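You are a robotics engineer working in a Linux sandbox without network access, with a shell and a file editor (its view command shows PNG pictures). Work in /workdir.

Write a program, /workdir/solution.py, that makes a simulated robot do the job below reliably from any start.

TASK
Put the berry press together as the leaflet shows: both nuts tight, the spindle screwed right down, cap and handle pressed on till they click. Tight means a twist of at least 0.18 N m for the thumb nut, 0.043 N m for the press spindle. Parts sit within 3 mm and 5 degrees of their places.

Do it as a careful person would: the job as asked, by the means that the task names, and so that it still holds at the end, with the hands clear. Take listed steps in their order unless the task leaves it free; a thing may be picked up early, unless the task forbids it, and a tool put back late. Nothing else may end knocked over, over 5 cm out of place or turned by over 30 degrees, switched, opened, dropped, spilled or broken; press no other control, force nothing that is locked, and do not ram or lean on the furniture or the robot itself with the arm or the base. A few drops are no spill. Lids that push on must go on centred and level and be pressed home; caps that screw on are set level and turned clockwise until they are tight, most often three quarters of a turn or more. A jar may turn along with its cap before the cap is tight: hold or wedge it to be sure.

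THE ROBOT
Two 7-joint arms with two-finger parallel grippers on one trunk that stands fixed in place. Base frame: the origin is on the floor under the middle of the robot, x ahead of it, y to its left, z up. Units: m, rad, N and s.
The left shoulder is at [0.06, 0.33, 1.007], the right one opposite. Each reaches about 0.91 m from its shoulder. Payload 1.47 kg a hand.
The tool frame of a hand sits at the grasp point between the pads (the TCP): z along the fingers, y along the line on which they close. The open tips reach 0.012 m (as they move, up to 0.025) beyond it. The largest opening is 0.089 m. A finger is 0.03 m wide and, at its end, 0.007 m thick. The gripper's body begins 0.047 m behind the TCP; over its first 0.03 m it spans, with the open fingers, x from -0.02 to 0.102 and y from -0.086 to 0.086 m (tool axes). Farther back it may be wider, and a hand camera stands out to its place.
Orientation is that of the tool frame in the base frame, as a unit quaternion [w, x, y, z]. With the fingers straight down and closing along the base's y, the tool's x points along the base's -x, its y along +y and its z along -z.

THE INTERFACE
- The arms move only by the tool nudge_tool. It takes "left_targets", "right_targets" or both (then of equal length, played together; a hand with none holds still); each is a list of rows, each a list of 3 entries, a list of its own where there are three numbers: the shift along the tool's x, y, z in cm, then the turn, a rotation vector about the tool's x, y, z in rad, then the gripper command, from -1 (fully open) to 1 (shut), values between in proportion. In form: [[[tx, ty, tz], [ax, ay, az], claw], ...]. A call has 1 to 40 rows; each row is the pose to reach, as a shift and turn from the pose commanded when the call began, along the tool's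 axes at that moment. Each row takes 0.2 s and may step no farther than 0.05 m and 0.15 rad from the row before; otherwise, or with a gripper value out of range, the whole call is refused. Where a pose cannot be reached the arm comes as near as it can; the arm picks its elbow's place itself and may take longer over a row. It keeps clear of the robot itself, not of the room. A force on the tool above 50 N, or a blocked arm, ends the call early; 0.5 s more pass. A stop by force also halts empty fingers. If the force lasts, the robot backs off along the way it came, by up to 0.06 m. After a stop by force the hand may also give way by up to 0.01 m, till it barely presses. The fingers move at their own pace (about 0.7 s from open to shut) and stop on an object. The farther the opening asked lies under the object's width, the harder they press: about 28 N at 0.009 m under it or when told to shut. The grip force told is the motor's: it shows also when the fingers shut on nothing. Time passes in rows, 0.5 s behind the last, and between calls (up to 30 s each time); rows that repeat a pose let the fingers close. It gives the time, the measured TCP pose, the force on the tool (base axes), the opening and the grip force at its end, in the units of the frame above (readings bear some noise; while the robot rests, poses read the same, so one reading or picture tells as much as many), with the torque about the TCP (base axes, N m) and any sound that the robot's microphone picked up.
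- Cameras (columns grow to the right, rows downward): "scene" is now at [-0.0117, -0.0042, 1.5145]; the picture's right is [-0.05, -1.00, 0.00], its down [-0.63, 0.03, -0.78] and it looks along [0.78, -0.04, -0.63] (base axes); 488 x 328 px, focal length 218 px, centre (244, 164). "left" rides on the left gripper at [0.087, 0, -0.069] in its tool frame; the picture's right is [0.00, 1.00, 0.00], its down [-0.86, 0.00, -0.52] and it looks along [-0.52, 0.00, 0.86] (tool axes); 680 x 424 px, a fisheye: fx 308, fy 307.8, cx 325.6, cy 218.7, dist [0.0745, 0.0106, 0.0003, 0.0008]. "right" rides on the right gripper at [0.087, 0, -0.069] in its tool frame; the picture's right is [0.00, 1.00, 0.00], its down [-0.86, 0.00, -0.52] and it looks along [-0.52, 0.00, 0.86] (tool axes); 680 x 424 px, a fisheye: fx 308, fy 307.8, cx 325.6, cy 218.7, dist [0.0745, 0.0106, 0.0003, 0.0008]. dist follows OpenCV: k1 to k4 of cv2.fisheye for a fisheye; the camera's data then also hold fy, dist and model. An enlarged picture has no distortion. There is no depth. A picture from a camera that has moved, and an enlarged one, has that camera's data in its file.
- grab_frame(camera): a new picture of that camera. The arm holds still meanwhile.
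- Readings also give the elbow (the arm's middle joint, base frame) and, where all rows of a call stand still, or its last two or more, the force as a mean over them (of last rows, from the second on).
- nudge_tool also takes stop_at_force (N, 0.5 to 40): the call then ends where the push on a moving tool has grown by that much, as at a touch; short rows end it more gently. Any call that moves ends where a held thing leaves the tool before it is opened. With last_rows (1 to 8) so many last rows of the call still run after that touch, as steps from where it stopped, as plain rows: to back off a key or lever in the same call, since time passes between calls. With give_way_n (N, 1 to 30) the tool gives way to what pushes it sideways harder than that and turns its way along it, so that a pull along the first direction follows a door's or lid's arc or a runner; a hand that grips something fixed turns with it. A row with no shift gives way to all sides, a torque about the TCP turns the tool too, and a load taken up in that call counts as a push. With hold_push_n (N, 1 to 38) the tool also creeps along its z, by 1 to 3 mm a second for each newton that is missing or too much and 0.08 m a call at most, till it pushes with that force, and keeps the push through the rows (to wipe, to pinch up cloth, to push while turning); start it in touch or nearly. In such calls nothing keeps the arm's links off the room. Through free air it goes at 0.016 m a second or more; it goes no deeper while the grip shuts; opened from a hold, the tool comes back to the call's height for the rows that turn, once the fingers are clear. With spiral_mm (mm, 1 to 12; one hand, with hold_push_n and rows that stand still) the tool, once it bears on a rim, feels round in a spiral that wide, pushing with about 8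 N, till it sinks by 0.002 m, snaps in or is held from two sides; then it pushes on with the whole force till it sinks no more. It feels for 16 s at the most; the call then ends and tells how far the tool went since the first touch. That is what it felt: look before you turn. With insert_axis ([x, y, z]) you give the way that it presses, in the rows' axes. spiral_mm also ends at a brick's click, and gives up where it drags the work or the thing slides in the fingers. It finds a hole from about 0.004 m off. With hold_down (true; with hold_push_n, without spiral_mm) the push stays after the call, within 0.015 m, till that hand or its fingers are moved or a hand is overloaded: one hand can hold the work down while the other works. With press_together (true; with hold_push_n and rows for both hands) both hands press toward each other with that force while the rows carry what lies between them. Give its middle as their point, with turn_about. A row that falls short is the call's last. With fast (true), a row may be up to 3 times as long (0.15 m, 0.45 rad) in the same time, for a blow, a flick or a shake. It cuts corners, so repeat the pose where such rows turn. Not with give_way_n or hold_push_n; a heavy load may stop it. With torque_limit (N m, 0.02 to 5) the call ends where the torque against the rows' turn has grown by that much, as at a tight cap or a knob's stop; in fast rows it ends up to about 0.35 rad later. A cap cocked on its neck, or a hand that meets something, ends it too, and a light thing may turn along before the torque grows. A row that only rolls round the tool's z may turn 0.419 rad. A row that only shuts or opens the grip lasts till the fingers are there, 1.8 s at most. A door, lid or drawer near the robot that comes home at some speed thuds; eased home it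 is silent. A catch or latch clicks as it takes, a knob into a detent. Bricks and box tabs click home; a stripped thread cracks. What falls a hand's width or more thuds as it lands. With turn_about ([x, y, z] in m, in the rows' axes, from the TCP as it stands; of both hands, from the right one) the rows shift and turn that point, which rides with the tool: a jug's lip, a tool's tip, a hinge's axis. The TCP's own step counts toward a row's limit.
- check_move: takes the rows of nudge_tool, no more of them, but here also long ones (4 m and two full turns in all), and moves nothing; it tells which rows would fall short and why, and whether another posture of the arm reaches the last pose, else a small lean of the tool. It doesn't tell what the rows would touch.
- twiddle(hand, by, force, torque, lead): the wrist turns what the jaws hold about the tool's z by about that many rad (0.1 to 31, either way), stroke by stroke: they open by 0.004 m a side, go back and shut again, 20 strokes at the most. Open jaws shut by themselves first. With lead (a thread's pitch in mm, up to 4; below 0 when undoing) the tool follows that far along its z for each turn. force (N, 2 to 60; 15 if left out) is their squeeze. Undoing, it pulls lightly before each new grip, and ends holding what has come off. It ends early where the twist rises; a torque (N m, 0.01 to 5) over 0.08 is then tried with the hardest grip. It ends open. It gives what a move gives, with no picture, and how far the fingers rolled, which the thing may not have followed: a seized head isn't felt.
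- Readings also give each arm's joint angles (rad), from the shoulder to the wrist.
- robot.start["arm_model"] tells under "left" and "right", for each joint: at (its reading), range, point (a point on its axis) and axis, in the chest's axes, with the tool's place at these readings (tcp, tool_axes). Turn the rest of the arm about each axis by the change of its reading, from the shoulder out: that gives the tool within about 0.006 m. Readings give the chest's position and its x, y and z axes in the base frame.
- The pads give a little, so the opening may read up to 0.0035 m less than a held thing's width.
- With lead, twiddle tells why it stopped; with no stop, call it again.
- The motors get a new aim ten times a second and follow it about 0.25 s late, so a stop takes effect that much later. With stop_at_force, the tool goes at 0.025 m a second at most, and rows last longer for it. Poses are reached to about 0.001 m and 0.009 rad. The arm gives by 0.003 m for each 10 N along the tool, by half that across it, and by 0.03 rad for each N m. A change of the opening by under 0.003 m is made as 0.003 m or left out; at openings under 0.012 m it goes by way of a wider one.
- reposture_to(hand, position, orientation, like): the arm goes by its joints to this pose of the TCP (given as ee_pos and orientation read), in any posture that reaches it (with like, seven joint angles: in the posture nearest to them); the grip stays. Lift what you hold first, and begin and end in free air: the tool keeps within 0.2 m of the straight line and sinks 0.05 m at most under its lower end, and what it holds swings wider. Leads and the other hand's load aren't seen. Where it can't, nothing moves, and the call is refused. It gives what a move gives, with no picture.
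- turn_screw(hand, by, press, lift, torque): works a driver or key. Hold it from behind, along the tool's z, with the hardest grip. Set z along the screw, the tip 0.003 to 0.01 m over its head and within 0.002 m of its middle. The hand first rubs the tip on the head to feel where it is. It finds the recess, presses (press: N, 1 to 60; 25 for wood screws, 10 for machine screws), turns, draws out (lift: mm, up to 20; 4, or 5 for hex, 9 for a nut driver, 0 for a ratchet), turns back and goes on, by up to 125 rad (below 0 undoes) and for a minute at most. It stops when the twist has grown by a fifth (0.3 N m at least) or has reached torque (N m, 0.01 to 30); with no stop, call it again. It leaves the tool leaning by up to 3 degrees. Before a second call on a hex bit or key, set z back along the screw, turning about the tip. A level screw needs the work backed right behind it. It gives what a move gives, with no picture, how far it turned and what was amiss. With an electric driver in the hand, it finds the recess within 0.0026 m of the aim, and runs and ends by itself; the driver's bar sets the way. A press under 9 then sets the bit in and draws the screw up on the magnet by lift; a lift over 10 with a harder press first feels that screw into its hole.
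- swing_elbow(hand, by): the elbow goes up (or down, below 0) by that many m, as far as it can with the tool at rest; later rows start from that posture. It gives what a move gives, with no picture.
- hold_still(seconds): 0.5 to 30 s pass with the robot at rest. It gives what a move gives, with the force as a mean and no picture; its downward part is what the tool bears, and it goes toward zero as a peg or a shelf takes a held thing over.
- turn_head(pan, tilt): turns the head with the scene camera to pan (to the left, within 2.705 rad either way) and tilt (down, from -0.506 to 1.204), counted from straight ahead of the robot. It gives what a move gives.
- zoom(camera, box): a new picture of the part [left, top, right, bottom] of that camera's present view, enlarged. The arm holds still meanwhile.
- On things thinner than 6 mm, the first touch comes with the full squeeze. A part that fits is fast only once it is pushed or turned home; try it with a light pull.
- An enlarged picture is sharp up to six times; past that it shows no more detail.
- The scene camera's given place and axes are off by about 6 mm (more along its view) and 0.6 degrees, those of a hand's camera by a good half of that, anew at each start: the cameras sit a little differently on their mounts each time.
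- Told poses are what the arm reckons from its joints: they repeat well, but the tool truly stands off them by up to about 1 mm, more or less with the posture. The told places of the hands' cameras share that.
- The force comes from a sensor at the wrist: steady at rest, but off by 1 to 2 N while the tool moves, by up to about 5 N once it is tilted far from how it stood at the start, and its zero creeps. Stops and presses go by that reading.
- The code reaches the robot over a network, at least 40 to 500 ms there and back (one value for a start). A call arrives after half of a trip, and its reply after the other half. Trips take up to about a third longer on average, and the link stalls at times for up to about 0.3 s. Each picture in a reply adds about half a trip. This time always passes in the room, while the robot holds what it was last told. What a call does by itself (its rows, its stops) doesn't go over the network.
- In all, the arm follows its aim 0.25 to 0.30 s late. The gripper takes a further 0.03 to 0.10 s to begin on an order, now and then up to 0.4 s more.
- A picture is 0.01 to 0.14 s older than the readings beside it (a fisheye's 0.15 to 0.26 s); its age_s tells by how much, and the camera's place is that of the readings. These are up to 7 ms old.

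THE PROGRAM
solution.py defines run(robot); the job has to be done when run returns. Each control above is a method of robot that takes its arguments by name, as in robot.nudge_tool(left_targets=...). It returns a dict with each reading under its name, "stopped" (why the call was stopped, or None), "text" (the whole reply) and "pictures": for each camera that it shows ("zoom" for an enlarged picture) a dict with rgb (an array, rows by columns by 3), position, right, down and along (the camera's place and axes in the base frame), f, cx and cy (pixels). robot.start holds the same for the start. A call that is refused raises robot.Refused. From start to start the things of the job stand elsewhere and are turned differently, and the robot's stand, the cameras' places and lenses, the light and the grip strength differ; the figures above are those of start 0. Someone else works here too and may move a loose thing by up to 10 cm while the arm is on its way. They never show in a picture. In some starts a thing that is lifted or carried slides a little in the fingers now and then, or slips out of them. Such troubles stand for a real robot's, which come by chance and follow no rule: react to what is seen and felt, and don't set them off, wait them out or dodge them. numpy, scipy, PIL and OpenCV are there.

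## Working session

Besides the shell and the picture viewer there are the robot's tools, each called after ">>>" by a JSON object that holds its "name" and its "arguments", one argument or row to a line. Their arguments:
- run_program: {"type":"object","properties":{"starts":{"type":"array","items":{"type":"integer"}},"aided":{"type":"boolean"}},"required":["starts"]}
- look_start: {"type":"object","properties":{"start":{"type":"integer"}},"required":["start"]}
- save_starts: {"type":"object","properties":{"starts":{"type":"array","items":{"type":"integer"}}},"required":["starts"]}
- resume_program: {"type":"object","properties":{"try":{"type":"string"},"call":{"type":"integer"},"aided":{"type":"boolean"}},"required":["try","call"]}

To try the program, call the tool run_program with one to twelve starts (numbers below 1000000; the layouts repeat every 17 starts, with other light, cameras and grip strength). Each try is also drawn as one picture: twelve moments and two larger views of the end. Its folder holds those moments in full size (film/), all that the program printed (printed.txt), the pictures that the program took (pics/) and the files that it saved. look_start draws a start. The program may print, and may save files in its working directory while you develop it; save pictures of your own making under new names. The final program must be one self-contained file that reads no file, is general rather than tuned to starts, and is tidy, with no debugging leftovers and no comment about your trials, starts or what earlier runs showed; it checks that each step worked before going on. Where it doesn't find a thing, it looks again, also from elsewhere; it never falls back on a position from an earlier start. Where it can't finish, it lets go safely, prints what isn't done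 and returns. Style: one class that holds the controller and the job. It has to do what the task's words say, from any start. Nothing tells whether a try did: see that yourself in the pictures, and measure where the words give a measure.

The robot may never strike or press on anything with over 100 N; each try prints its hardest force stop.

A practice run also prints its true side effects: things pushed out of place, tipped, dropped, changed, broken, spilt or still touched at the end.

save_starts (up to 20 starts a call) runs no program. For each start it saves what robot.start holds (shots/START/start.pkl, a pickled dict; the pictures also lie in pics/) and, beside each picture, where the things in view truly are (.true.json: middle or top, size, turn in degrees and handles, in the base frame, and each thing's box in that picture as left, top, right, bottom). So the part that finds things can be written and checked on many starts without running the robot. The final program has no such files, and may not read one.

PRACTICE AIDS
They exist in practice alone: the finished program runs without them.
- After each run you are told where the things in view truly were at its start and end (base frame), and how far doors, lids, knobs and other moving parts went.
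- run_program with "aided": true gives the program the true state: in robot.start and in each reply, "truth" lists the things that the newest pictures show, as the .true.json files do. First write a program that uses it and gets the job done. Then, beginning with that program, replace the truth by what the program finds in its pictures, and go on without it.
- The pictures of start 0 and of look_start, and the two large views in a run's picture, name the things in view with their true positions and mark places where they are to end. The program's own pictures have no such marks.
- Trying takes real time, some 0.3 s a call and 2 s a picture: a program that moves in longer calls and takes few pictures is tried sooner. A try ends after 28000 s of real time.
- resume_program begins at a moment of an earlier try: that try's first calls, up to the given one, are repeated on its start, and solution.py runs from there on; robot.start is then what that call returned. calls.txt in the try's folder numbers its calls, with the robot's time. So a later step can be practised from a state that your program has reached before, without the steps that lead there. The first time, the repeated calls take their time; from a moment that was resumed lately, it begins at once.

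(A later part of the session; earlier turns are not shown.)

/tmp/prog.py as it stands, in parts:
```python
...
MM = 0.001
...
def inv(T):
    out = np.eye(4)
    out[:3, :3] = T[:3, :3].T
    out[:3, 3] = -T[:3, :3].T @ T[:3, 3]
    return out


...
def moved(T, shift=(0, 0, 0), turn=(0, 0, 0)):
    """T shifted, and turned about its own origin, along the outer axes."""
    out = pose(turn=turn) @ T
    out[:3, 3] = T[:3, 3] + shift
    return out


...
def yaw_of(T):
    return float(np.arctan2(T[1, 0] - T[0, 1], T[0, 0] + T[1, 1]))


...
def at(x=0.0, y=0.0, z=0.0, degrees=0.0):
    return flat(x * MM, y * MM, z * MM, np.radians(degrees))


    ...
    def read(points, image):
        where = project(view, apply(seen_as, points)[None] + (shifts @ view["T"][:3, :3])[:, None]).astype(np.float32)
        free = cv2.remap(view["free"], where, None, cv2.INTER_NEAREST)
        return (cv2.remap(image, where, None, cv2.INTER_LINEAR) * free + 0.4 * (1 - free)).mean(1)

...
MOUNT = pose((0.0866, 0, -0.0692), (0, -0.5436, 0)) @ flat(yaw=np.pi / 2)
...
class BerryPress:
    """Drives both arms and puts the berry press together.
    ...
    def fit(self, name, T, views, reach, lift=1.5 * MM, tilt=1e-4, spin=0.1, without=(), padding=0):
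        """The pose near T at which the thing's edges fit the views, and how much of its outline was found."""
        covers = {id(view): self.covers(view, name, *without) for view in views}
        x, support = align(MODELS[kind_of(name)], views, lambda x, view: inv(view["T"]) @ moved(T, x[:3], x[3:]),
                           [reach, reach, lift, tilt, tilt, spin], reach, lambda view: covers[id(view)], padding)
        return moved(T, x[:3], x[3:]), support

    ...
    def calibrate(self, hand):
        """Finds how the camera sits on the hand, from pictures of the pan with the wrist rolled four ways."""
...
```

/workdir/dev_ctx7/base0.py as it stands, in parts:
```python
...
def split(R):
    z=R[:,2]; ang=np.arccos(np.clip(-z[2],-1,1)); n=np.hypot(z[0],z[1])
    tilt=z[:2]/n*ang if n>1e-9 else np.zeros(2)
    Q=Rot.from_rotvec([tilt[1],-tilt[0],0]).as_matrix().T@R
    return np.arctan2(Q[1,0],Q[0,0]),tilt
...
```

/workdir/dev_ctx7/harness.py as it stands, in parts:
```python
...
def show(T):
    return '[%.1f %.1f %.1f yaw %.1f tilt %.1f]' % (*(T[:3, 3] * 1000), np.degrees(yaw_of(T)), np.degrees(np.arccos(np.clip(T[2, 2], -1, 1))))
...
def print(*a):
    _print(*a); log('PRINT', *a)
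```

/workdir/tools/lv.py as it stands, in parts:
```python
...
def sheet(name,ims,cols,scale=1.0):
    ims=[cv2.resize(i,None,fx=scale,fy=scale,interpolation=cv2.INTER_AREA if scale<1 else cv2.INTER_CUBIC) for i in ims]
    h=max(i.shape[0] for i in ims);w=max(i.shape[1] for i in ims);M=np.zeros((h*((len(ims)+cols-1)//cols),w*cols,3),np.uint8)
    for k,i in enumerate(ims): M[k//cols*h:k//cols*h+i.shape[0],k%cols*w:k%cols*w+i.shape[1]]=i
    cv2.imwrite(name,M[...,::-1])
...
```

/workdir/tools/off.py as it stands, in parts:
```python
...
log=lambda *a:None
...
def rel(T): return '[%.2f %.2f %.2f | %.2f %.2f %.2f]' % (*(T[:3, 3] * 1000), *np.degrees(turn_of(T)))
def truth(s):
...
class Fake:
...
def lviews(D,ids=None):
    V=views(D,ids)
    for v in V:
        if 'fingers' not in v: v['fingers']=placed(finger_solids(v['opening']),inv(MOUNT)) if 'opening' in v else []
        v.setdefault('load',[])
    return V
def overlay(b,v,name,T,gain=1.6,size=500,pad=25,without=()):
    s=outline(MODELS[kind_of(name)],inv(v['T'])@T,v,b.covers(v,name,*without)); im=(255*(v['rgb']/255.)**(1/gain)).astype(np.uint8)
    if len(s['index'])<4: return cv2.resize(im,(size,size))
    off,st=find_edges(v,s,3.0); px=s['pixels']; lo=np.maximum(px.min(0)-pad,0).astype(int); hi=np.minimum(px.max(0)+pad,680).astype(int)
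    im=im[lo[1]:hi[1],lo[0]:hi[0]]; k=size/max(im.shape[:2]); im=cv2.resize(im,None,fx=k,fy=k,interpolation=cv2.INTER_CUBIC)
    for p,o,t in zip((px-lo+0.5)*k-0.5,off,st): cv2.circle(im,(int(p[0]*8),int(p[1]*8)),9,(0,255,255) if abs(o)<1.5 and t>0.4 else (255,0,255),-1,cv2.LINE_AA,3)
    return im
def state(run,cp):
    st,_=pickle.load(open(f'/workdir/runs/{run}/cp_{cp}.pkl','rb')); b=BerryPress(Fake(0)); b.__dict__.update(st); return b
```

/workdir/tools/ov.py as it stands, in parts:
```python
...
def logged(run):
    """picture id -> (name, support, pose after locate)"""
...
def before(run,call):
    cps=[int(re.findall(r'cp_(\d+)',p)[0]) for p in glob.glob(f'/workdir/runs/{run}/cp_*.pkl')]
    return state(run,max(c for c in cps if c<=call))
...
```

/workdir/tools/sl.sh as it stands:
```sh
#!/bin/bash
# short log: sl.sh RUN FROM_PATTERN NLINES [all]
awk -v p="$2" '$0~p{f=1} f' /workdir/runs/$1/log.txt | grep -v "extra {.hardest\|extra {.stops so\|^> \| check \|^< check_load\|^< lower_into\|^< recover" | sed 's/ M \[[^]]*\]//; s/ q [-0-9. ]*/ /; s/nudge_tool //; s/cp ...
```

```bash
cd /workdir; sed -n 20,60p tools/ov.py; sed -n 30,50p tools/off.py; cat tools/lv.py; for s in 68 69 70 71 72 73 74 75; do grep -h "^< locate.*True yoke" runs/025_start$s/log.txt | head -1 | sed 's/cpu [0-9.]* //' | cut -c1-110; done; grep -A4 "picture 65 \|picture 67 " runs/025_start71/log.txt | grep load
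```

```text
if __name__=='__main__':
    ims=[]
    for a in sys.argv[1:]:
        run,pid=a.split(':'); pid=int(pid); name,s,T,call=logged(run)[pid]; b=before(run,call); v=lviews('/workdir/runs/'+run,[pid])[0]
        T=b.fit(name,T,[v],4*MM,0.3*MM,0.004)[0]; T,s2=b.fit(name,T,[v],1.5*MM,0.3*MM,0.004); b.prepare(v,name)
        print(a,name,s,'%.2f'%s2,'like %.2f'%likeness(kind_of(name),v,T)[0],show(T)); ims.append(overlay(b,v,name,T,size=420))
    sheet('/workdir/v/a.png',ims,4)
    s=outline(MODELS[kind_of(name)],inv(v['T'])@T,v,b.covers(v,name,*without)); im=(255*(v['rgb']/255.)**(1/gain)).astype(np.uint8)
    if len(s['index'])<4: return cv2.resize(im,(size,size))
    off,st=find_edges(v,s,3.0); px=s['pixels']; lo=np.maximum(px.min(0)-pad,0).astype(int); hi=np.minimum(px.max(0)+pad,680).astype(int)
    im=im[lo[1]:hi[1],lo[0]:hi[0]]; k=size/max(im.shape[:2]); im=cv2.resize(im,None,fx=k,fy=k,interpolation=cv2.INTER_CUBIC)
    for p,o,t in zip((px-lo+0.5)*k-0.5,off,st): cv2.circle(im,(int(p[0]*8),int(p[1]*8)),9,(0,255,255) if abs(o)<1.5 and t>0.4 else (255,0,255),-1,cv2.LINE_AA,3)
    return im
def state(run,cp):
    st,_=pickle.load(open(f'/workdir/runs/{run}/cp_{cp}.pkl','rb')); b=BerryPress(Fake(0)); b.__dict__.update(st); return b
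import pickle,glob,cv2,numpy as np,sys,os
np.set_printoptions(precision=4,suppress=True,linewidth=200)
def views(D,ids=None):
    V=[];f=open(D+'/views.pkl','rb')
    while True:
        try: V.append(pickle.load(f))
        except EOFError: break
    fs=sorted(glob.glob(D+'/pics/*zoom.png'),key=lambda s:int(os.path.basename(s).split('_')[0])); fs=fs[len(fs)-len(V):]
    out=[]
    for v,p in zip(V,fs):
        if ids is not None and v['id'] not in ids: continue
        v['file']=p; v['rgb']=cv2.imread(p)[...,::-1].copy(); v['soft']=cv2.GaussianBlur(v['rgb'].astype(np.float32),(0,0),0.8); out.append(v)
    return out
def sheet(name,ims,cols,scale=1.0):
    ims=[cv2.resize(i,None,fx=scale,fy=scale,interpolation=cv2.INTER_AREA if scale<1 else cv2.INTER_CUBIC) for i in ims]
    h=max(i.shape[0] for i in ims);w=max(i.shape[1] for i in ims);M=np.zeros((h*((len(ims)+cols-1)//cols),w*cols,3),np.uint8)
    for k,i in enumerate(ims): M[k//cols*h:k//cols*h+i.shape[0],k%cols*w:k%cols*w+i.shape[1]]=i
    cv2.imwrite(name,M[...,::-1])
if __name__=='__main__':
    ids=[int(a) for a in sys.argv[4:]]; V={v['id']:v for v in views(sys.argv[1],ids)}
    sheet('/workdir/v/a.png',[V[i]['rgb'] for i in ids],int(sys.argv[2]),float(sys.argv[3]))
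< locate True yoke [784.6 -210.1 740.0 yaw -2.5 tilt 0.0] d [-0.07 0.18 0.41 | 0.00 0.00 0.01]
< locate True yoke [684.6 -300.3 740.0 yaw -90.5 tilt 0.0] d [-2.01 -1.32 0.22 | 0.00 -0.00 -0.06]
< locate True yoke [725.2 -220.5 740.0 yaw -96.3 tilt 0.0] d [0.97 -0.15 0.36 | 0.00 -0.00 -0.12]
< locate True yoke [745.6 -287.1 740.6 yaw -70.7 tilt 0.0] d [-0.79 0.24 -2.11 | -0.00 -0.00 -0.21]
< locate True yoke [877.1 -299.7 738.6 yaw -11.9 tilt 0.0] d [0.02 1.44 -3.24 | 0.00 0.00 0.05]
< locate True yoke [747.9 -336.2 742.3 yaw -92.4 tilt 0.0] d [0.00 0.16 1.75 | 0.00 -0.00 1.65]
< locate True yoke [718.2 -380.6 740.6 yaw 7.7 tilt 0.0] d [-0.73 0.14 -1.78 | 0.00 -0.00 -0.06]
< locate True yoke [733.0 -383.3 740.5 yaw -2.0 tilt 0.0] d [-0.05 -0.11 -0.83 | -0.00 -0.00 0.07]
    load 0 [-0.34 0.02 -0.27 | 0.01 0.32 -0.13] 0.78
    load 0.08 [-0.34 0.02 -0.28 | 0.02 0.32 -0.13] 0.78
    load 0.08 [0.23 0.01 0.58 | -0.04 -0.23 -0.11] 0.65
    load 0.08 [0.29 -0.15 6.76 | -0.03 0.34 0.10] 0.26
    load 0 [-0.33 0.02 -0.25 | 0.02 0.20 -0.13] 0.78
    load 0.08 [-0.33 0.02 -0.26 | 0.01 0.21 -0.13] 0.78
    load 0.08 [0.28 0.02 2.24 | -0.02 0.64 -0.03] 0.56
    load 0.08 [0.36 -0.26 6.88 | -0.01 0.18 0.18] 0.28
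```

```bash
cd /workdir; sed -n 75,266p dev/p1_geom.py
```

```text
    return unit(axis) * np.arctan2(norm(axis), np.dot(a, b))


# ---------------------------------------------------------------- shapes
# A model is a list of solids (for hiding and clearance) and of edge samples (for fitting).
# Their sizes are given in mm. An edge sample is a point, its tangent, and the direction
# toward the darker side where that is known.

def at(x=0.0, y=0.0, z=0.0, degrees=0.0):
    return flat(x * MM, y * MM, z * MM, np.radians(degrees))


def slab(half_x, half_y, z0, z1, place=EYE, paint=None):
    return dict(T=place @ at(z=(z0 + z1) / 2), half=np.array([half_x, half_y, (z1 - z0) / 2]) * MM, paint=paint)


def tube(radius, z0, z1, bore=0.0, place=EYE, paint=None):
    return dict(slab(radius, radius, z0, z1, place, paint), radius=radius * MM, bore=bore * MM)


def samples(points, tangents, dark, place):
    R = place[:3, :3].T
    return np.hstack([apply(place, points * MM), unit(tangents) @ R, dark @ R])


def ring(radius, z, place=EYE, dark=0, count=40, arc=(0, 360)):
    """A circle; dark is 1 where it is darker outside and -1 where it is darker inside."""
    a = np.radians(arc[0] + (arc[1] - arc[0]) * (np.arange(count) + 0.5) / count)
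    out = np.c_[np.cos(a), np.sin(a), 0 * a]
    return samples(out * radius + UP * z, np.cross(UP, out), out * dark, place)


def line(a, b, place=EYE, dark=(0, 0, 0), count=8):
    a, b = np.array(a, float), np.array(b, float)
    share = (np.arange(count)[:, None] + 1.0) / (count + 1)
    return samples(a + share * (b - a), np.tile(b - a, (count, 1)), np.tile(dark, (count, 1)), place)


def limb(radius, z0, z1, place=EYE, dark=0, count=6):
    """The two sides of a cylinder, which shift with the viewpoint: axis point, axis, radius, dark."""
    axis = line((0, 0, z0), (0, 0, z1), place, count=count)[:, :6]
    return np.vstack([np.c_[axis, np.full(count, side * radius * MM), np.full(count, dark)] for side in (1, -1)])


def box_edges(half_x, half_y, z0, z1, place=EYE, count=8):
    corners = [(half_x, half_y), (-half_x, half_y), (-half_x, -half_y), (half_x, -half_y)]
    edges = []
    for a, b in zip(corners, corners[1:] + corners[:1]):
        edges += [line((*a, z0), (*b, z0), place, count=count), line((*a, z1), (*b, z1), place, count=count),
                  line((*a, z0), (*a, z1), place, count=count)]
    return edges


def model(solids, edges, limbs=()):
    return dict(solids=list(solids), edges=np.vstack([np.zeros((0, 9)), *edges]),
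                limbs=np.vstack([np.zeros((0, 8)), *limbs]))


def placed(solids, T):
    return [dict(solid, T=T @ solid["T"]) for solid in solids]


def span_in_circle(start, way, radius):
    a = np.maximum((way[:, :2] ** 2).sum(1), 1e-14)
    b = (start[:, :2] * way[:, :2]).sum(1)
    square = b * b - a * ((start[:, :2] ** 2).sum(1) - radius ** 2)
    root = np.sqrt(np.maximum(square, 0))
    return np.where(square > 0, (-b - root) / a, np.inf), np.where(square > 0, (-b + root) / a, -np.inf)


def entry(starts, ends, solid, shrink):
    """How far along, from 0 to 1, each of some straight lines enters the solid; infinite where it misses."""
    back = inv(solid["T"])
    start = apply(back, starts)
    way = apply(back, ends) - start
    way[np.abs(way) < 1e-9] = 1e-9
    half = solid["half"] - shrink
    low, high = (-half - start) / way, (half - start) / way
    enter = np.maximum(np.minimum(low, high).max(1), 0)
    leave = np.minimum(np.maximum(low, high).min(1), 1)
    if "radius" in solid and (enter < leave).any():
        a, b = span_in_circle(start, way, solid["radius"] - shrink)
        enter, leave = np.maximum(enter, a), np.minimum(leave, b)
        if solid["bore"]:
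            a, b = span_in_circle(start, way, solid["bore"] + shrink)
            enter = np.where((a <= enter) & (enter < b), b, enter)
    return np.where(enter < leave, enter, np.inf)


def hidden(points, eye, solids, shrink=0.25 * MM):
    """Which points the solids hide from the eye."""
    out = np.zeros(len(points), bool)
    for solid in solids:
        out |= entry(points, eye, solid, shrink) < np.inf
    return out


def distance(points, solids):
    """How far each point is from the nearest solid."""
    out = np.full(len(points), np.inf)
    for solid in solids:
        p = apply(inv(solid["T"]), points)
        d = np.abs(p) - solid["half"]
        if "radius" in solid:
            r = np.hypot(p[:, 0], p[:, 1])
            d = np.c_[np.maximum(r - solid["radius"], solid["bore"] - r if solid["bore"] else -1.0), d[:, 2]]
        out = np.minimum(out, np.linalg.norm(np.maximum(d, 0), axis=1) + np.minimum(d.max(1), 0))
    return out


# ---------------------------------------------------------------- fitting models to pictures
# A view is a picture without distortion: rgb, its blurred copy, f, centre and the camera's pose T.

def project(view, points):
    """Pixels of points that are given in the camera's frame."""
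    return points[..., :2] / np.maximum(points[..., 2:], 1e-3) * view["f"] + view["centre"]


def all_edges(shape, eye):
    """The edge samples of a model, with the cylinders' sides as the eye (in the model's frame) sees them."""
    centre, axis, radius, dark = np.split(shape["limbs"], [3, 6, 7], axis=1)
    toward = eye - centre
    toward -= axis * (toward * axis).sum(1, keepdims=True)
    sine = np.clip(np.abs(radius) / np.maximum(np.linalg.norm(toward, axis=1, keepdims=True), 1e-6), 0, 1)
    out = unit(toward) * sine + np.cross(axis, unit(toward)) * np.sign(radius) * np.sqrt(1 - sine ** 2)
    return np.vstack([shape["edges"], np.hstack([centre + out * np.abs(radius), axis, out * dark])])


def outline(shape, seen_as, view, covers=(), border=4):
    """The visible edge samples of a model at the pose seen_as; covers are solids in the camera's frame."""
    eye = inv(seen_as)[:3, 3]
    edges = all_edges(shape, eye)
    points = apply(seen_as, edges[:, :3])
    pixels = project(view, points)
    along = project(view, points + 1e-4 * edges[:, 3:6] @ seen_as[:3, :3].T) - pixels
    normals = unit(along)[:, ::-1] * [1, -1]
    darker = ((project(view, points + 1e-4 * edges[:, 6:] @ seen_as[:3, :3].T) - pixels) * normals).sum(1)
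    keep = (points[:, 2] > 0.02) & (pixels > border).all(1) & (pixels < np.array(view["rgb"].shape[1::-1]) - border).all(1)
    keep[keep] = ~hidden(edges[keep, :3], eye, shape["solids"]) & ~hidden(points[keep], np.zeros(3), covers, -0.6 * MM)
    normals[darker < 0] *= -1
    return dict(index=np.flatnonzero(keep), points=edges[keep, :3], pixels=pixels[keep], normals=normals[keep],
                signed=np.abs(darker[keep]) > 1e-6, scale=view["f"] / points[keep, 2])


def edge_strength(slope, signed):
    """0 to 1 from the colour's slope toward the normal; a signed edge has to get darker that way."""
    size = np.linalg.norm(slope, axis=-1) * np.where(signed, slope.sum(-1) < 0, 1)
    return size ** 2 / (size ** 2 + 30.0), size


def find_edges(view, seen, window):
    """For each sample, the offset along its normal to the best edge within window pixels, and its strength."""
    steps = np.arange(-np.ceil(window) - 2, np.ceil(window) + 2.1, 0.5, dtype=np.float32)
    where = (seen["pixels"][:, None] + steps[None, :, None] * seen["normals"][:, None]).astype(np.float32)
    colours = cv2.remap(view["soft"], where[..., 0], where[..., 1], cv2.INTER_LINEAR, borderMode=cv2.BORDER_REPLICATE)
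    strength, size = edge_strength((colours[:, 4:] - colours[:, :-4]) / 2, seen["signed"][:, None])
    steps = steps[3:-3]
    left, middle, right = size[:, :-2], size[:, 1:-1], size[:, 2:]
    score = np.sqrt(middle) * strength[:, 1:-1] * (middle >= left) * (middle > right) * np.exp(-(steps / window) ** 2)
    rows, best = np.arange(len(score)), score.argmax(1)
    left, middle, right = left[rows, best], middle[rows, best], right[rows, best]
    fine = 0.25 * (right - left) / np.maximum(2 * middle - left - right, 1e-6)
    return steps[best] + np.clip(fine, -0.25, 0.25), strength[rows, best + 1] * (score[rows, best] > 0)


def align(shape, views, seen_as, spread, reach=1.5 * MM, covers=None, padding=0):
    """Fits the numbers x of seen_as(x, view), each about 0 +- its spread, so that the model lies on the edges.

    Gives x and the share of the visible outline, with padding more samples, that then lies on an edge."""
    spread = np.asarray(spread, float)
    x, support = np.zeros(len(spread)), 0.0
    for share in (1, 1, 0.6, 0.4, 0.25, 0.15, 0.1, 0.1):
        normal, pull, hits, count = np.diag(spread ** -2), -x * spread ** -2, 0.0, 0
        for view in views:
            T = seen_as(x, view)
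            seen = outline(shape, T, view, covers(view) if covers else ())
            if len(seen["index"]) < 4:
                continue
            scale = np.median(seen["scale"])
            tight = max(1.5, 0.3 * MM * scale)
            window = max(tight, min(reach * share * scale, 30))
            offset, strength = find_edges(view, seen, window)
            slopes = np.array([((project(view, apply(seen_as(x + step, view), seen["points"])) - seen["pixels"])
                                * seen["normals"]).sum(1) for step in np.eye(len(x)) * 1e-5]).T / 1e-5
            weight = strength / (1 + (offset / (0.5 * window)) ** 2) / window ** 2
            normal += slopes.T @ (slopes * weight[:, None])
            pull += slopes.T @ (offset * weight)
            hits += (strength * (np.abs(offset) < tight)).sum()
            count += len(offset)
        x = x + np.linalg.solve(normal, pull)
        support = hits / max(count + padding, 20)
    return x, support
```

```bash
cd /workdir; cat > tools/t1.py <<'E'
from ov import *
run='025_start71'; ims=[]
b=before(run,258); V={v['id']:v for v in lviews('/workdir/runs/'+run,[64,65,66,68])}
for v in V.values(): b.__dict__.update(v['state'])
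v=V[64]; b.__dict__.update(v['state']); T0=at(745.6,-287.1,740,-70.7)
for d in -3,-2,-1,0,1,2,3:
    T=b.fit('yoke',T0@at(degrees=d),[v],4*MM,1.5*MM,1e-4)[0]; T,s=b.fit('yoke',T,[v],1.5*MM,1.5*MM,1e-4); print(d,show(T),'%.2f'%s)
ims.append(overlay(b,v,'yoke',T0,size=640))
v=V[66]; b.__dict__.update(v['state']); T0=at(539.2,82.6,740,-98.1)
for d in -3,-2,-1,0,1,2,3:
    T=b.fit('pan',T0@at(degrees=d),[v],4*MM,1.5*MM,0.004)[0]; T,s=b.fit('pan',T,[v],1.5*MM,1.5*MM,0.004); print(d,show(T),'%.2f'%s)
ims.append(overlay(b,v,'pan',T0,size=640))
sheet('/workdir/v/a.png',ims,2)
E
tools/py tools/t1.py
```

```text
-3 [745.6 -287.1 740.6 yaw -70.7 tilt 0.0] 0.78
-2 [745.6 -287.1 740.6 yaw -70.7 tilt 0.0] 0.77
-1 [745.6 -287.1 740.6 yaw -70.7 tilt 0.0] 0.78
0 [745.6 -287.1 740.6 yaw -70.7 tilt 0.0] 0.77
1 [745.6 -287.1 740.6 yaw -70.7 tilt 0.0] 0.78
2 [745.6 -287.1 740.6 yaw -70.7 tilt 0.0] 0.78
3 [745.6 -287.1 740.6 yaw -70.7 tilt 0.0] 0.78
-3 [539.4 82.7 740.2 yaw -100.4 tilt 0.1] 0.81
-2 [539.4 82.7 740.2 yaw -100.4 tilt 0.1] 0.81
-1 [539.4 82.6 740.1 yaw -98.4 tilt 0.0] 0.69
0 [539.5 82.7 740.0 yaw -97.6 tilt 0.0] 0.70
1 [539.5 82.7 740.0 yaw -97.6 tilt 0.0] 0.70
2 [539.5 82.7 739.9 yaw -97.5 tilt 0.1] 0.71
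3 [539.4 82.7 739.9 yaw -96.1 tilt 0.0] 0.71
```

View /workdir/v/a.png

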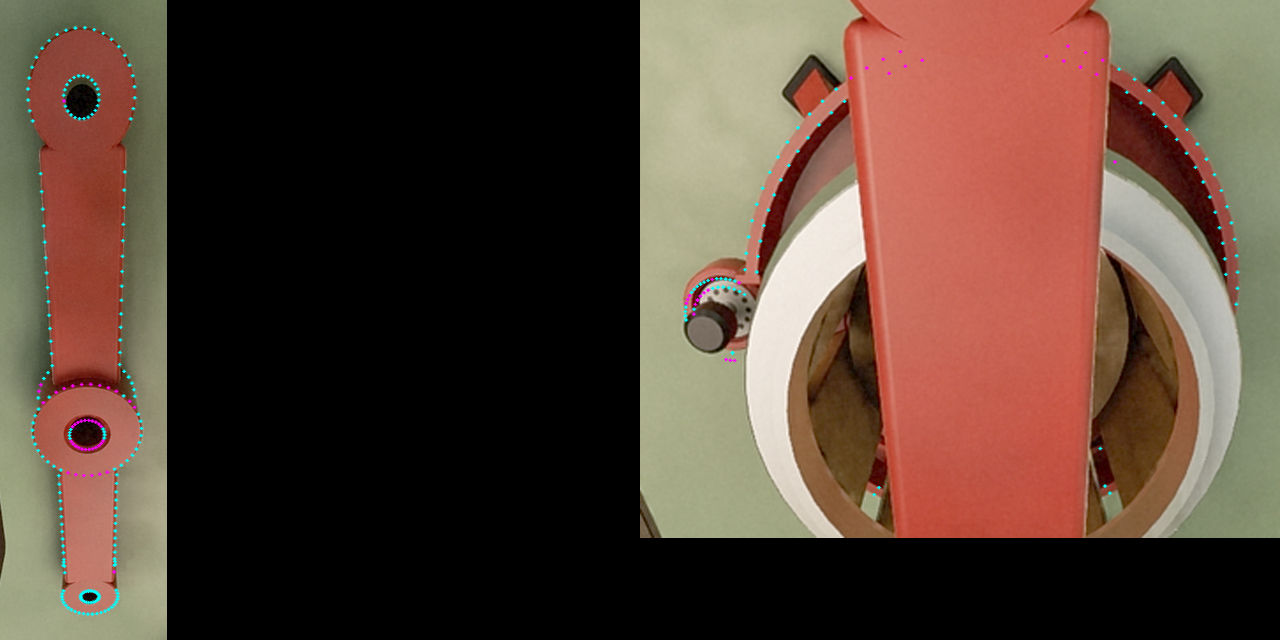

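```bash
cd /workdir; cat > tools/yawscan.py <<'E'
from ov import *
for run in sys.argv[1:]:
    G={p:g for p,g in logged(run).items() if g[0]=='pan'}; V={v['id']:v for v in lviews('/workdir/runs/'+run,list(G))}; b=BerryPress(Fake(0)); print(run)
    for p,(name,s,T0,call) in G.items():
        v=V[p]; b.__dict__.update(v['state']); out={}
        for d in -3,-1.5,0,1.5,3:
            T=b.fit('pan',T0@at(degrees=d),[v],4*MM,1.5*MM,0.004)[0]; T,s2=b.fit('pan',T,[v],1.5*MM,1.5*MM,0.004); out[round(np.degrees(yaw_of(T))*2)/2]=(np.degrees(yaw_of(T)),s2)
        print(' ',p,v['camera'][0],(b.load or ['-'])[0][:5],'%.1f:'%np.degrees(yaw_of(T0)),' '.join('%.1f(%.2f)'%o for o in sorted(out.values())))
E
tools/py tools/yawscan.py 025_start71
```

```text
025_start71
  12 r - -99.1: -99.1(0.93)
  13 r - -100.7: -100.7(0.93)
  14 l - -98.7: -98.7(0.93)
  15 l - -98.4: -98.4(0.93)
  18 l sieve -98.5: -98.5(0.91)
  22 l stave -98.5: -98.5(0.88)
  26 l stave -98.5: -98.5(0.91)
  30 l stave -98.5: -99.1(0.75) -98.5(0.90)
  34 l stave -98.5: -98.5(0.90)
  38 l stave -98.6: -98.7(0.83)
  42 l stave -98.4: -98.4(0.81) -98.1(0.76)
  46 l stave -98.5: -98.5(0.84)
  50 l stave -98.6: -98.5(0.81)
  54 l hoop -98.4: -100.9(0.53) -98.4(0.79) -95.2(0.43)
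  58 l ram -98.5: -98.5(0.90) -97.3(0.45)
  66 r yoke -98.1: -100.4(0.81) -98.4(0.70) -97.6(0.70) -95.9(0.67)
  68 r yoke -97.6: -100.5(0.82) -98.4(0.68) -97.5(0.70) -94.8(0.68)
  77 l yoke -100.9: -103.1(0.65) -100.9(0.52)
  79 l yoke -103.2: -106.2(0.69) -103.1(0.76) -100.9(0.59)
  83 r nut 1 -105.1: -106.3(0.74) -105.1(0.82) -102.9(0.64)
  88 l nut 2 -103.3: -106.1(0.63) -103.3(0.87)
```

```bash
cd /workdir; cat > tools/t1.py <<'E'
from off import *
import re
for D in sorted(glob.glob('/workdir/runs/02[145]_*')):
    L=open(D+'/log.txt').read(); y=[float(a) for a in re.findall(r'< calibrate.*? pan \[[^]]*yaw ([-0-9.]+)',L)]
    cp=min(int(re.findall(r'cp_(\d+)',p)[0]) for p in glob.glob(D+'/cp_*.pkl')) if glob.glob(D+'/cp_*.pkl') else None
    if cp is None or len(y)<2: continue
    b=state(os.path.basename(D),cp); n=int(D.split('start')[1]); tr=[np.degrees(yaw_of(T)) for k,T in truth(n) if k=='pan'][0]
    print(os.path.basename(D),'true %.1f r %+.1f l %+.1f'%(tr,y[0]-tr,y[1]-tr),*[h[0]+rel(moved(b.mount[h]@inv(moved(MOUNT,-MOUNT[:3,3])),-MOUNT[:3,3])) for h in('right','left')])
E
tools/py tools/t1.py; cat tools/cal3.py | head -30; grep -o '"yaw": [-0-9.]*' shots/3/pics/000_scene.true.json | head -3
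```

```text
021_start36 true -86.0 r -1.0 l +0.1 r[4.60 -0.89 0.07 | -0.15 0.15 1.03] l[7.08 -1.21 -5.98 | -0.06 -0.37 -0.19]
021_start37 true -98.0 r -1.4 l -0.1 r[-0.90 2.44 3.92 | 0.12 -0.26 1.28] l[0.17 0.34 1.66 | -0.04 -0.07 0.19]
021_start47 true -83.0 r +0.2 l +0.2 r[2.67 -1.50 -0.85 | -0.01 0.13 0.30] l[6.45 0.27 -3.19 | 0.23 0.30 0.13]
021_start51 true -89.0 r +0.7 l +0.1 r[4.48 -1.69 -4.10 | 0.06 0.29 -0.86] l[2.34 1.60 -3.44 | 0.12 -0.34 0.26]
024_start64 true -83.0 r +0.2 l +0.1 r[1.10 -1.83 -0.13 | -0.04 0.05 0.09] l[4.66 -1.46 1.88 | -0.25 -0.39 0.19]
024_start65 true 6.0 r +0.7 l +0.5 r[1.61 0.19 1.99 | -0.31 -0.14 -0.08] l[-1.28 1.34 -4.20 | 0.04 -0.06 0.28]
024_start66 true 91.0 r -0.9 l -1.2 r[5.25 3.86 0.76 | -0.09 -0.18 0.54] l[4.30 -1.53 6.07 | -0.16 0.15 1.12]
024_start67 true -84.0 r +0.4 l +0.4 r[2.90 -0.24 -6.41 | -0.10 -0.04 -0.30] l[0.59 -0.34 -0.04 | -0.30 -0.15 -0.18]
025_start68 true -89.0 r -0.3 l -0.4 r[-2.71 -0.23 -0.12 | -0.07 -0.32 0.48] l[5.31 -0.51 -6.57 | 0.17 0.01 0.17]
025_start69 true -82.0 r -0.7 l -0.1 r[4.56 0.42 -3.52 | 0.13 -0.30 0.05] l[4.15 1.42 -4.70 | 0.19 -0.25 -0.01]
025_start70 true -86.0 r -0.3 l -0.5 r[1.57 0.16 -1.47 | 0.01 -0.60 0.39] l[0.49 2.75 3.29 | -0.20 0.03 0.14]
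025_start71 true -98.0 r -1.2 l +0.8 r[1.18 0.36 -1.17 | -0.13 -0.20 1.35] l[-1.98 1.87 6.93 | 0.36 -0.30 -0.78]
025_start72 true -2.0 r -0.5 l -0.8 r[1.64 -0.80 -5.89 | -0.02 -0.20 0.14] l[3.14 -1.03 -5.45 | 0.45 -0.28 0.54]
025_start73 true -80.0 r +1.0 l -0.2 r[3.41 0.76 -5.39 | -0.23 -0.13 -1.05] l[4.37 -2.80 -3.95 | 0.17 -0.21 -0.08]
025_start74 true 2.0 r +0.7 l +1.9 r[0.55 -6.72 4.25 | -0.05 -0.21 -0.86] l[3.19 -0.66 -6.10 | 0.09 -0.18 -1.90]
025_start75 true -85.0 r +0.4 l +0.0 r[4.31 1.12 -0.62 | 0.15 -0.39 -0.44] l[3.00 -3.26 -3.27 | -0.02 -0.20 0.08]
from off import *
run=sys.argv[1]; hand=sys.argv[2]
V=[v for v in lviews('/workdir/runs/'+run,list(range(0,int(sys.argv[3]) if len(sys.argv)>3 else 70))) if v['camera']==hand]
st=V[-1]['state']; b=BerryPress(Fake(0)); b.__dict__.update(st); pan0=st['things']['pan']; m0=st['mount'][hand]
for v in V: v['T']=v['tool']@m0
use=[]
for v in V:
    s=outline(MODELS['pan'],inv(v['T'])@pan0,v,v['fingers'])
    if len(s['index'])>250 and not v['load']:
        x,sup=align(MODELS['pan'],[v],lambda x,v: inv(v['T']@pose(turn=(x[0],x[1],0)))@pan0,[0.01,0.01],0.004,lambda v:v['fingers'])
        x3,sup3=align(MODELS['pan'],[v],lambda x,v: inv(v['T']@pose(x[3:],turn=x[:3]))@pan0,[0.01]*3+[0.004]*3,0.004,lambda v:v['fingers'])
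        print(v['id'],show(v['tool']@DOWN),len(s['index']),'turn',np.degrees(x).round(2),'%.2f'%sup,' 6dof',rel(pose(x3[3:],x3[:3])),'%.2f'%sup3); use.append(v)
def cal(views,pan,mount):
    for reach in 4*MM,2*MM,1.5*MM:
        def poses(x): return moved(mount,x[:3],x[3:6]),moved(pan,(*x[6:8],0),x[8:])
        def seen_as(x,view):
            c,t=poses(x); return inv(view['tool']@c)@t
        x,s=align(MODELS['pan'],views,seen_as,[0.004]*3+[0.007]*3+[0.01,0.01,0.003,0.003,0.03],reach,lambda v:v['fingers']); mount,pan=poses(x)
    print(len(views),'mount change',rel(inv(m0)@mount),'pan',rel(inv(pan0)@pan),'%.2f'%s)
cal([v for v in use if 4<=v['id']<12],pan0,m0); cal([v for v in use if v['id']<12],pan0,m0); cal(use,pan0,m0)
"yaw": -98.0
"yaw": 44.0
"yaw": -92.0
```

```bash
cd /workdir; tools/sl.sh 025_start68 "hoop slipped out" 70 | grep -v "picture\|^    load\|^$\|^< take\|FAILED" | cut -c1-170 | head -36; for s in 70 74; do echo == $s; tools/sl.sh 025_start$s "===== screw the spindle" 60 | grep -v "picture\|^    load\|^$\|^< take\|FAILED" | cut -c1-170 | head -12; done
```

```text
PRINT Trouble: the hoop slipped out of the fingers
  #207 t=434 left n=11 {'sf': 12} pos [510.9, 260.5, 857.6] F [-0.2, 0.0, -0.2] op 3.9 
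    find part hoop 0.332 None [530.7 323.0 740.8 yaw 109.5 tilt 0.0] free 0.332
    find part hoop 0.163 None [529.9 322.9 739.6 yaw -135.0 tilt 0.0] free 0.142
< look_for  hoop [529.9 322.9 739.6 yaw -135.0 tilt 0.0] d 
    locate hoop 0.89
< locate True hoop [531.1 322.5 739.6 yaw 165.0 tilt 0.0] d [1.17 -0.32 0.02 | 0.00 0.00 0.01]
  #224 t=505 left n=6 {'sf': 5} pos [516.0, 266.8, 795.9] F [-0.4, 0.7, 1.3] op 14.4 STOP row 6 (left hand): asked
PRINT Trouble: the fingers did not get to the hoop
  #226 t=509 left n=11 {'sf': 12} pos [514.3, 259.4, 835.2] F [-0.4, 0.0, -0.3] op 18.3 
    locate hoop 0.03
    find part hoop 0.068 None [573.4 252.5 739.3 yaw -4.7 tilt 0.0] free 0.051
< look_for  hoop [573.4 252.5 739.3 yaw -4.7 tilt 0.0] d [42.26 -70.05 -0.26 | -0.00 0.00 -169.68]
< locate False hoop [573.4 252.5 739.3 yaw -4.7 tilt 0.0] d [42.26 -70.05 -0.26 | -0.00 0.00 -169.68]
PRINT Trouble: the hoop has been moved
  #237 t=541 left n=10 {'sf': 12} pos [533.4, 318.2, 958.9] F [0.2, -0.1, -0.2] op 88.9 
    locate hoop 0.89
< locate True hoop [573.6 253.0 739.4 yaw -4.7 tilt 0.0] d [0.28 0.50 0.06 | 0.00 0.00 -0.00]
  #242 t=549 left n=7 {'sf': 5} pos [578.0, 309.3, 784.1] F [-0.1, 0.1, 0.5] op 14.8 
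  #244 t=553 left n=9 {'sf': 18} pos [577.7, 309.2, 824.4] F [0.0, -0.5, -1.5] op 4.7 
    locate pan 0.83
< locate True pan [558.1 38.5 739.4 yaw -90.2 tilt 0.2] d [0.42 0.21 0.21 | 0.15 -0.36 0.28]
  #249 t=564 left n=16 {'sf': 4} pos [586.8, 87.0, 917.1] F [-0.1, -0.4, -0.2] op 4.7 STOP row 14 (left hand): asked
OFF hoop True [0.68 0.33 -0.52 | 0.01 0.20 -0.18]
< let_go  hoop [558.5 38.2 872.3 yaw -30.4 tilt 0.2] d 
CONFIRM hoop [1.16 0.72 -0.28 | 0.03 0.32 0.02] 0.89
CHECKPOINT 252 put the hoop in t=566 cpu 82
===== put the ram in
    locate ram 0.79
< locate True ram [579.6 570.5 739.3 yaw 30.0 tilt 0.0] d [-0.95 -1.89 -0.32 | 0.00 0.00 -0.00]
  #257 t=576 left n=7 {'sf': 5} pos [579.5, 569.6, 838.6] F [-0.3, -0.2, 0.1] op 42.1 
  #259 t=580 left n=9 {'sf': 18} pos [579.7, 569.7, 879.3] F [-0.1, -0.1, -1.5] op 31.2 
    locate pan 0.89
< locate True pan [557.9 38.8 739.4 yaw -90.2 tilt 0.1] d [-0.15 0.31 0.05 | -0.01 0.17 -0.00]
  #264 t=597 left n=40 {'sf': 4} pos [558.8, 38.9, 930.8] F [-0.1, -0.1, -1.5] op 31.2 
  #265 t=600 left n=15 {'sf': 4} pos [557.7, 38.5, 911.2] F [-0.1, -0.2, 0.1] op 31.2 STOP row 13 (left hand): asked
== 70
===== screw the spindle on
    locate spindle 0.35
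    find part spindle 0.057 None [463.7 -93.6 745.5 yaw 178.6 tilt 82.7] free 0.042
< look_for  spindle [463.7 -93.6 745.5 yaw 178.6 tilt 82.7] d [0.41 -4.73 -0.74 | 0.00 -0.00 -4.13]
< locate False spindle [463.7 -93.6 745.5 yaw 178.6 tilt 82.7] d [0.41 -4.73 -0.74 | 0.00 -0.00 -4.13]
PRINT Trouble: the spindle has been moved
  #322 t=952 right n=11 {'sf': 12} pos [424.6, -93.0, 922.9] F [0.3, -0.4, -0.3] op 88.8 
    locate spindle 0.48
< locate True spindle [464.6 -94.0 746.1 yaw -2.0 tilt 82.7] d [0.87 -0.38 0.61 | 0.00 0.00 -0.63]
  #327 t=962 right n=7 {'sf': 5} pos [402.6, -91.7, 769.1] F [0.3, -0.3, -0.1] op 34.0 
  #329 t=966 right n=9 {'sf': 18} pos [402.9, -92.2, 809.3] F [0.2, -0.2, -1.3] op 25.5 
    locate yoke 0.59
== 74
===== screw the spindle on
    locate spindle 0.41
    find part spindle 0.059 None [534.9 -233.0 745.6 yaw 178.6 tilt 82.7] free 0.039
< look_for  spindle [534.9 -233.0 745.6 yaw 178.6 tilt 82.7] d [2.88 3.75 -0.20 | -0.00 -0.00 -1.62]
< locate False spindle [534.9 -233.0 745.6 yaw 178.6 tilt 82.7] d [2.88 3.75 -0.20 | -0.00 -0.00 -1.62]
PRINT Trouble: the spindle has been moved
  #368 t=985 right n=11 {'sf': 12} pos [492.1, -240.5, 921.9] F [-0.8, 0.5, 0.5] op 88.8 
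    locate spindle 0.49
< locate True spindle [535.6 -232.9 746.2 yaw 178.4 tilt 82.7] d [0.80 0.14 0.61 | 0.00 0.00 -0.18]
  #373 t=994 right n=6 {'sf': 5} pos [469.2, -231.1, 770.7] F [-0.5, -0.1, -1.0] op 34.0 
  #375 t=998 right n=9 {'sf': 18} pos [468.9, -231.3, 811.5] F [-0.6, -0.3, -2.1] op 26.0 
    locate yoke 0.69
```

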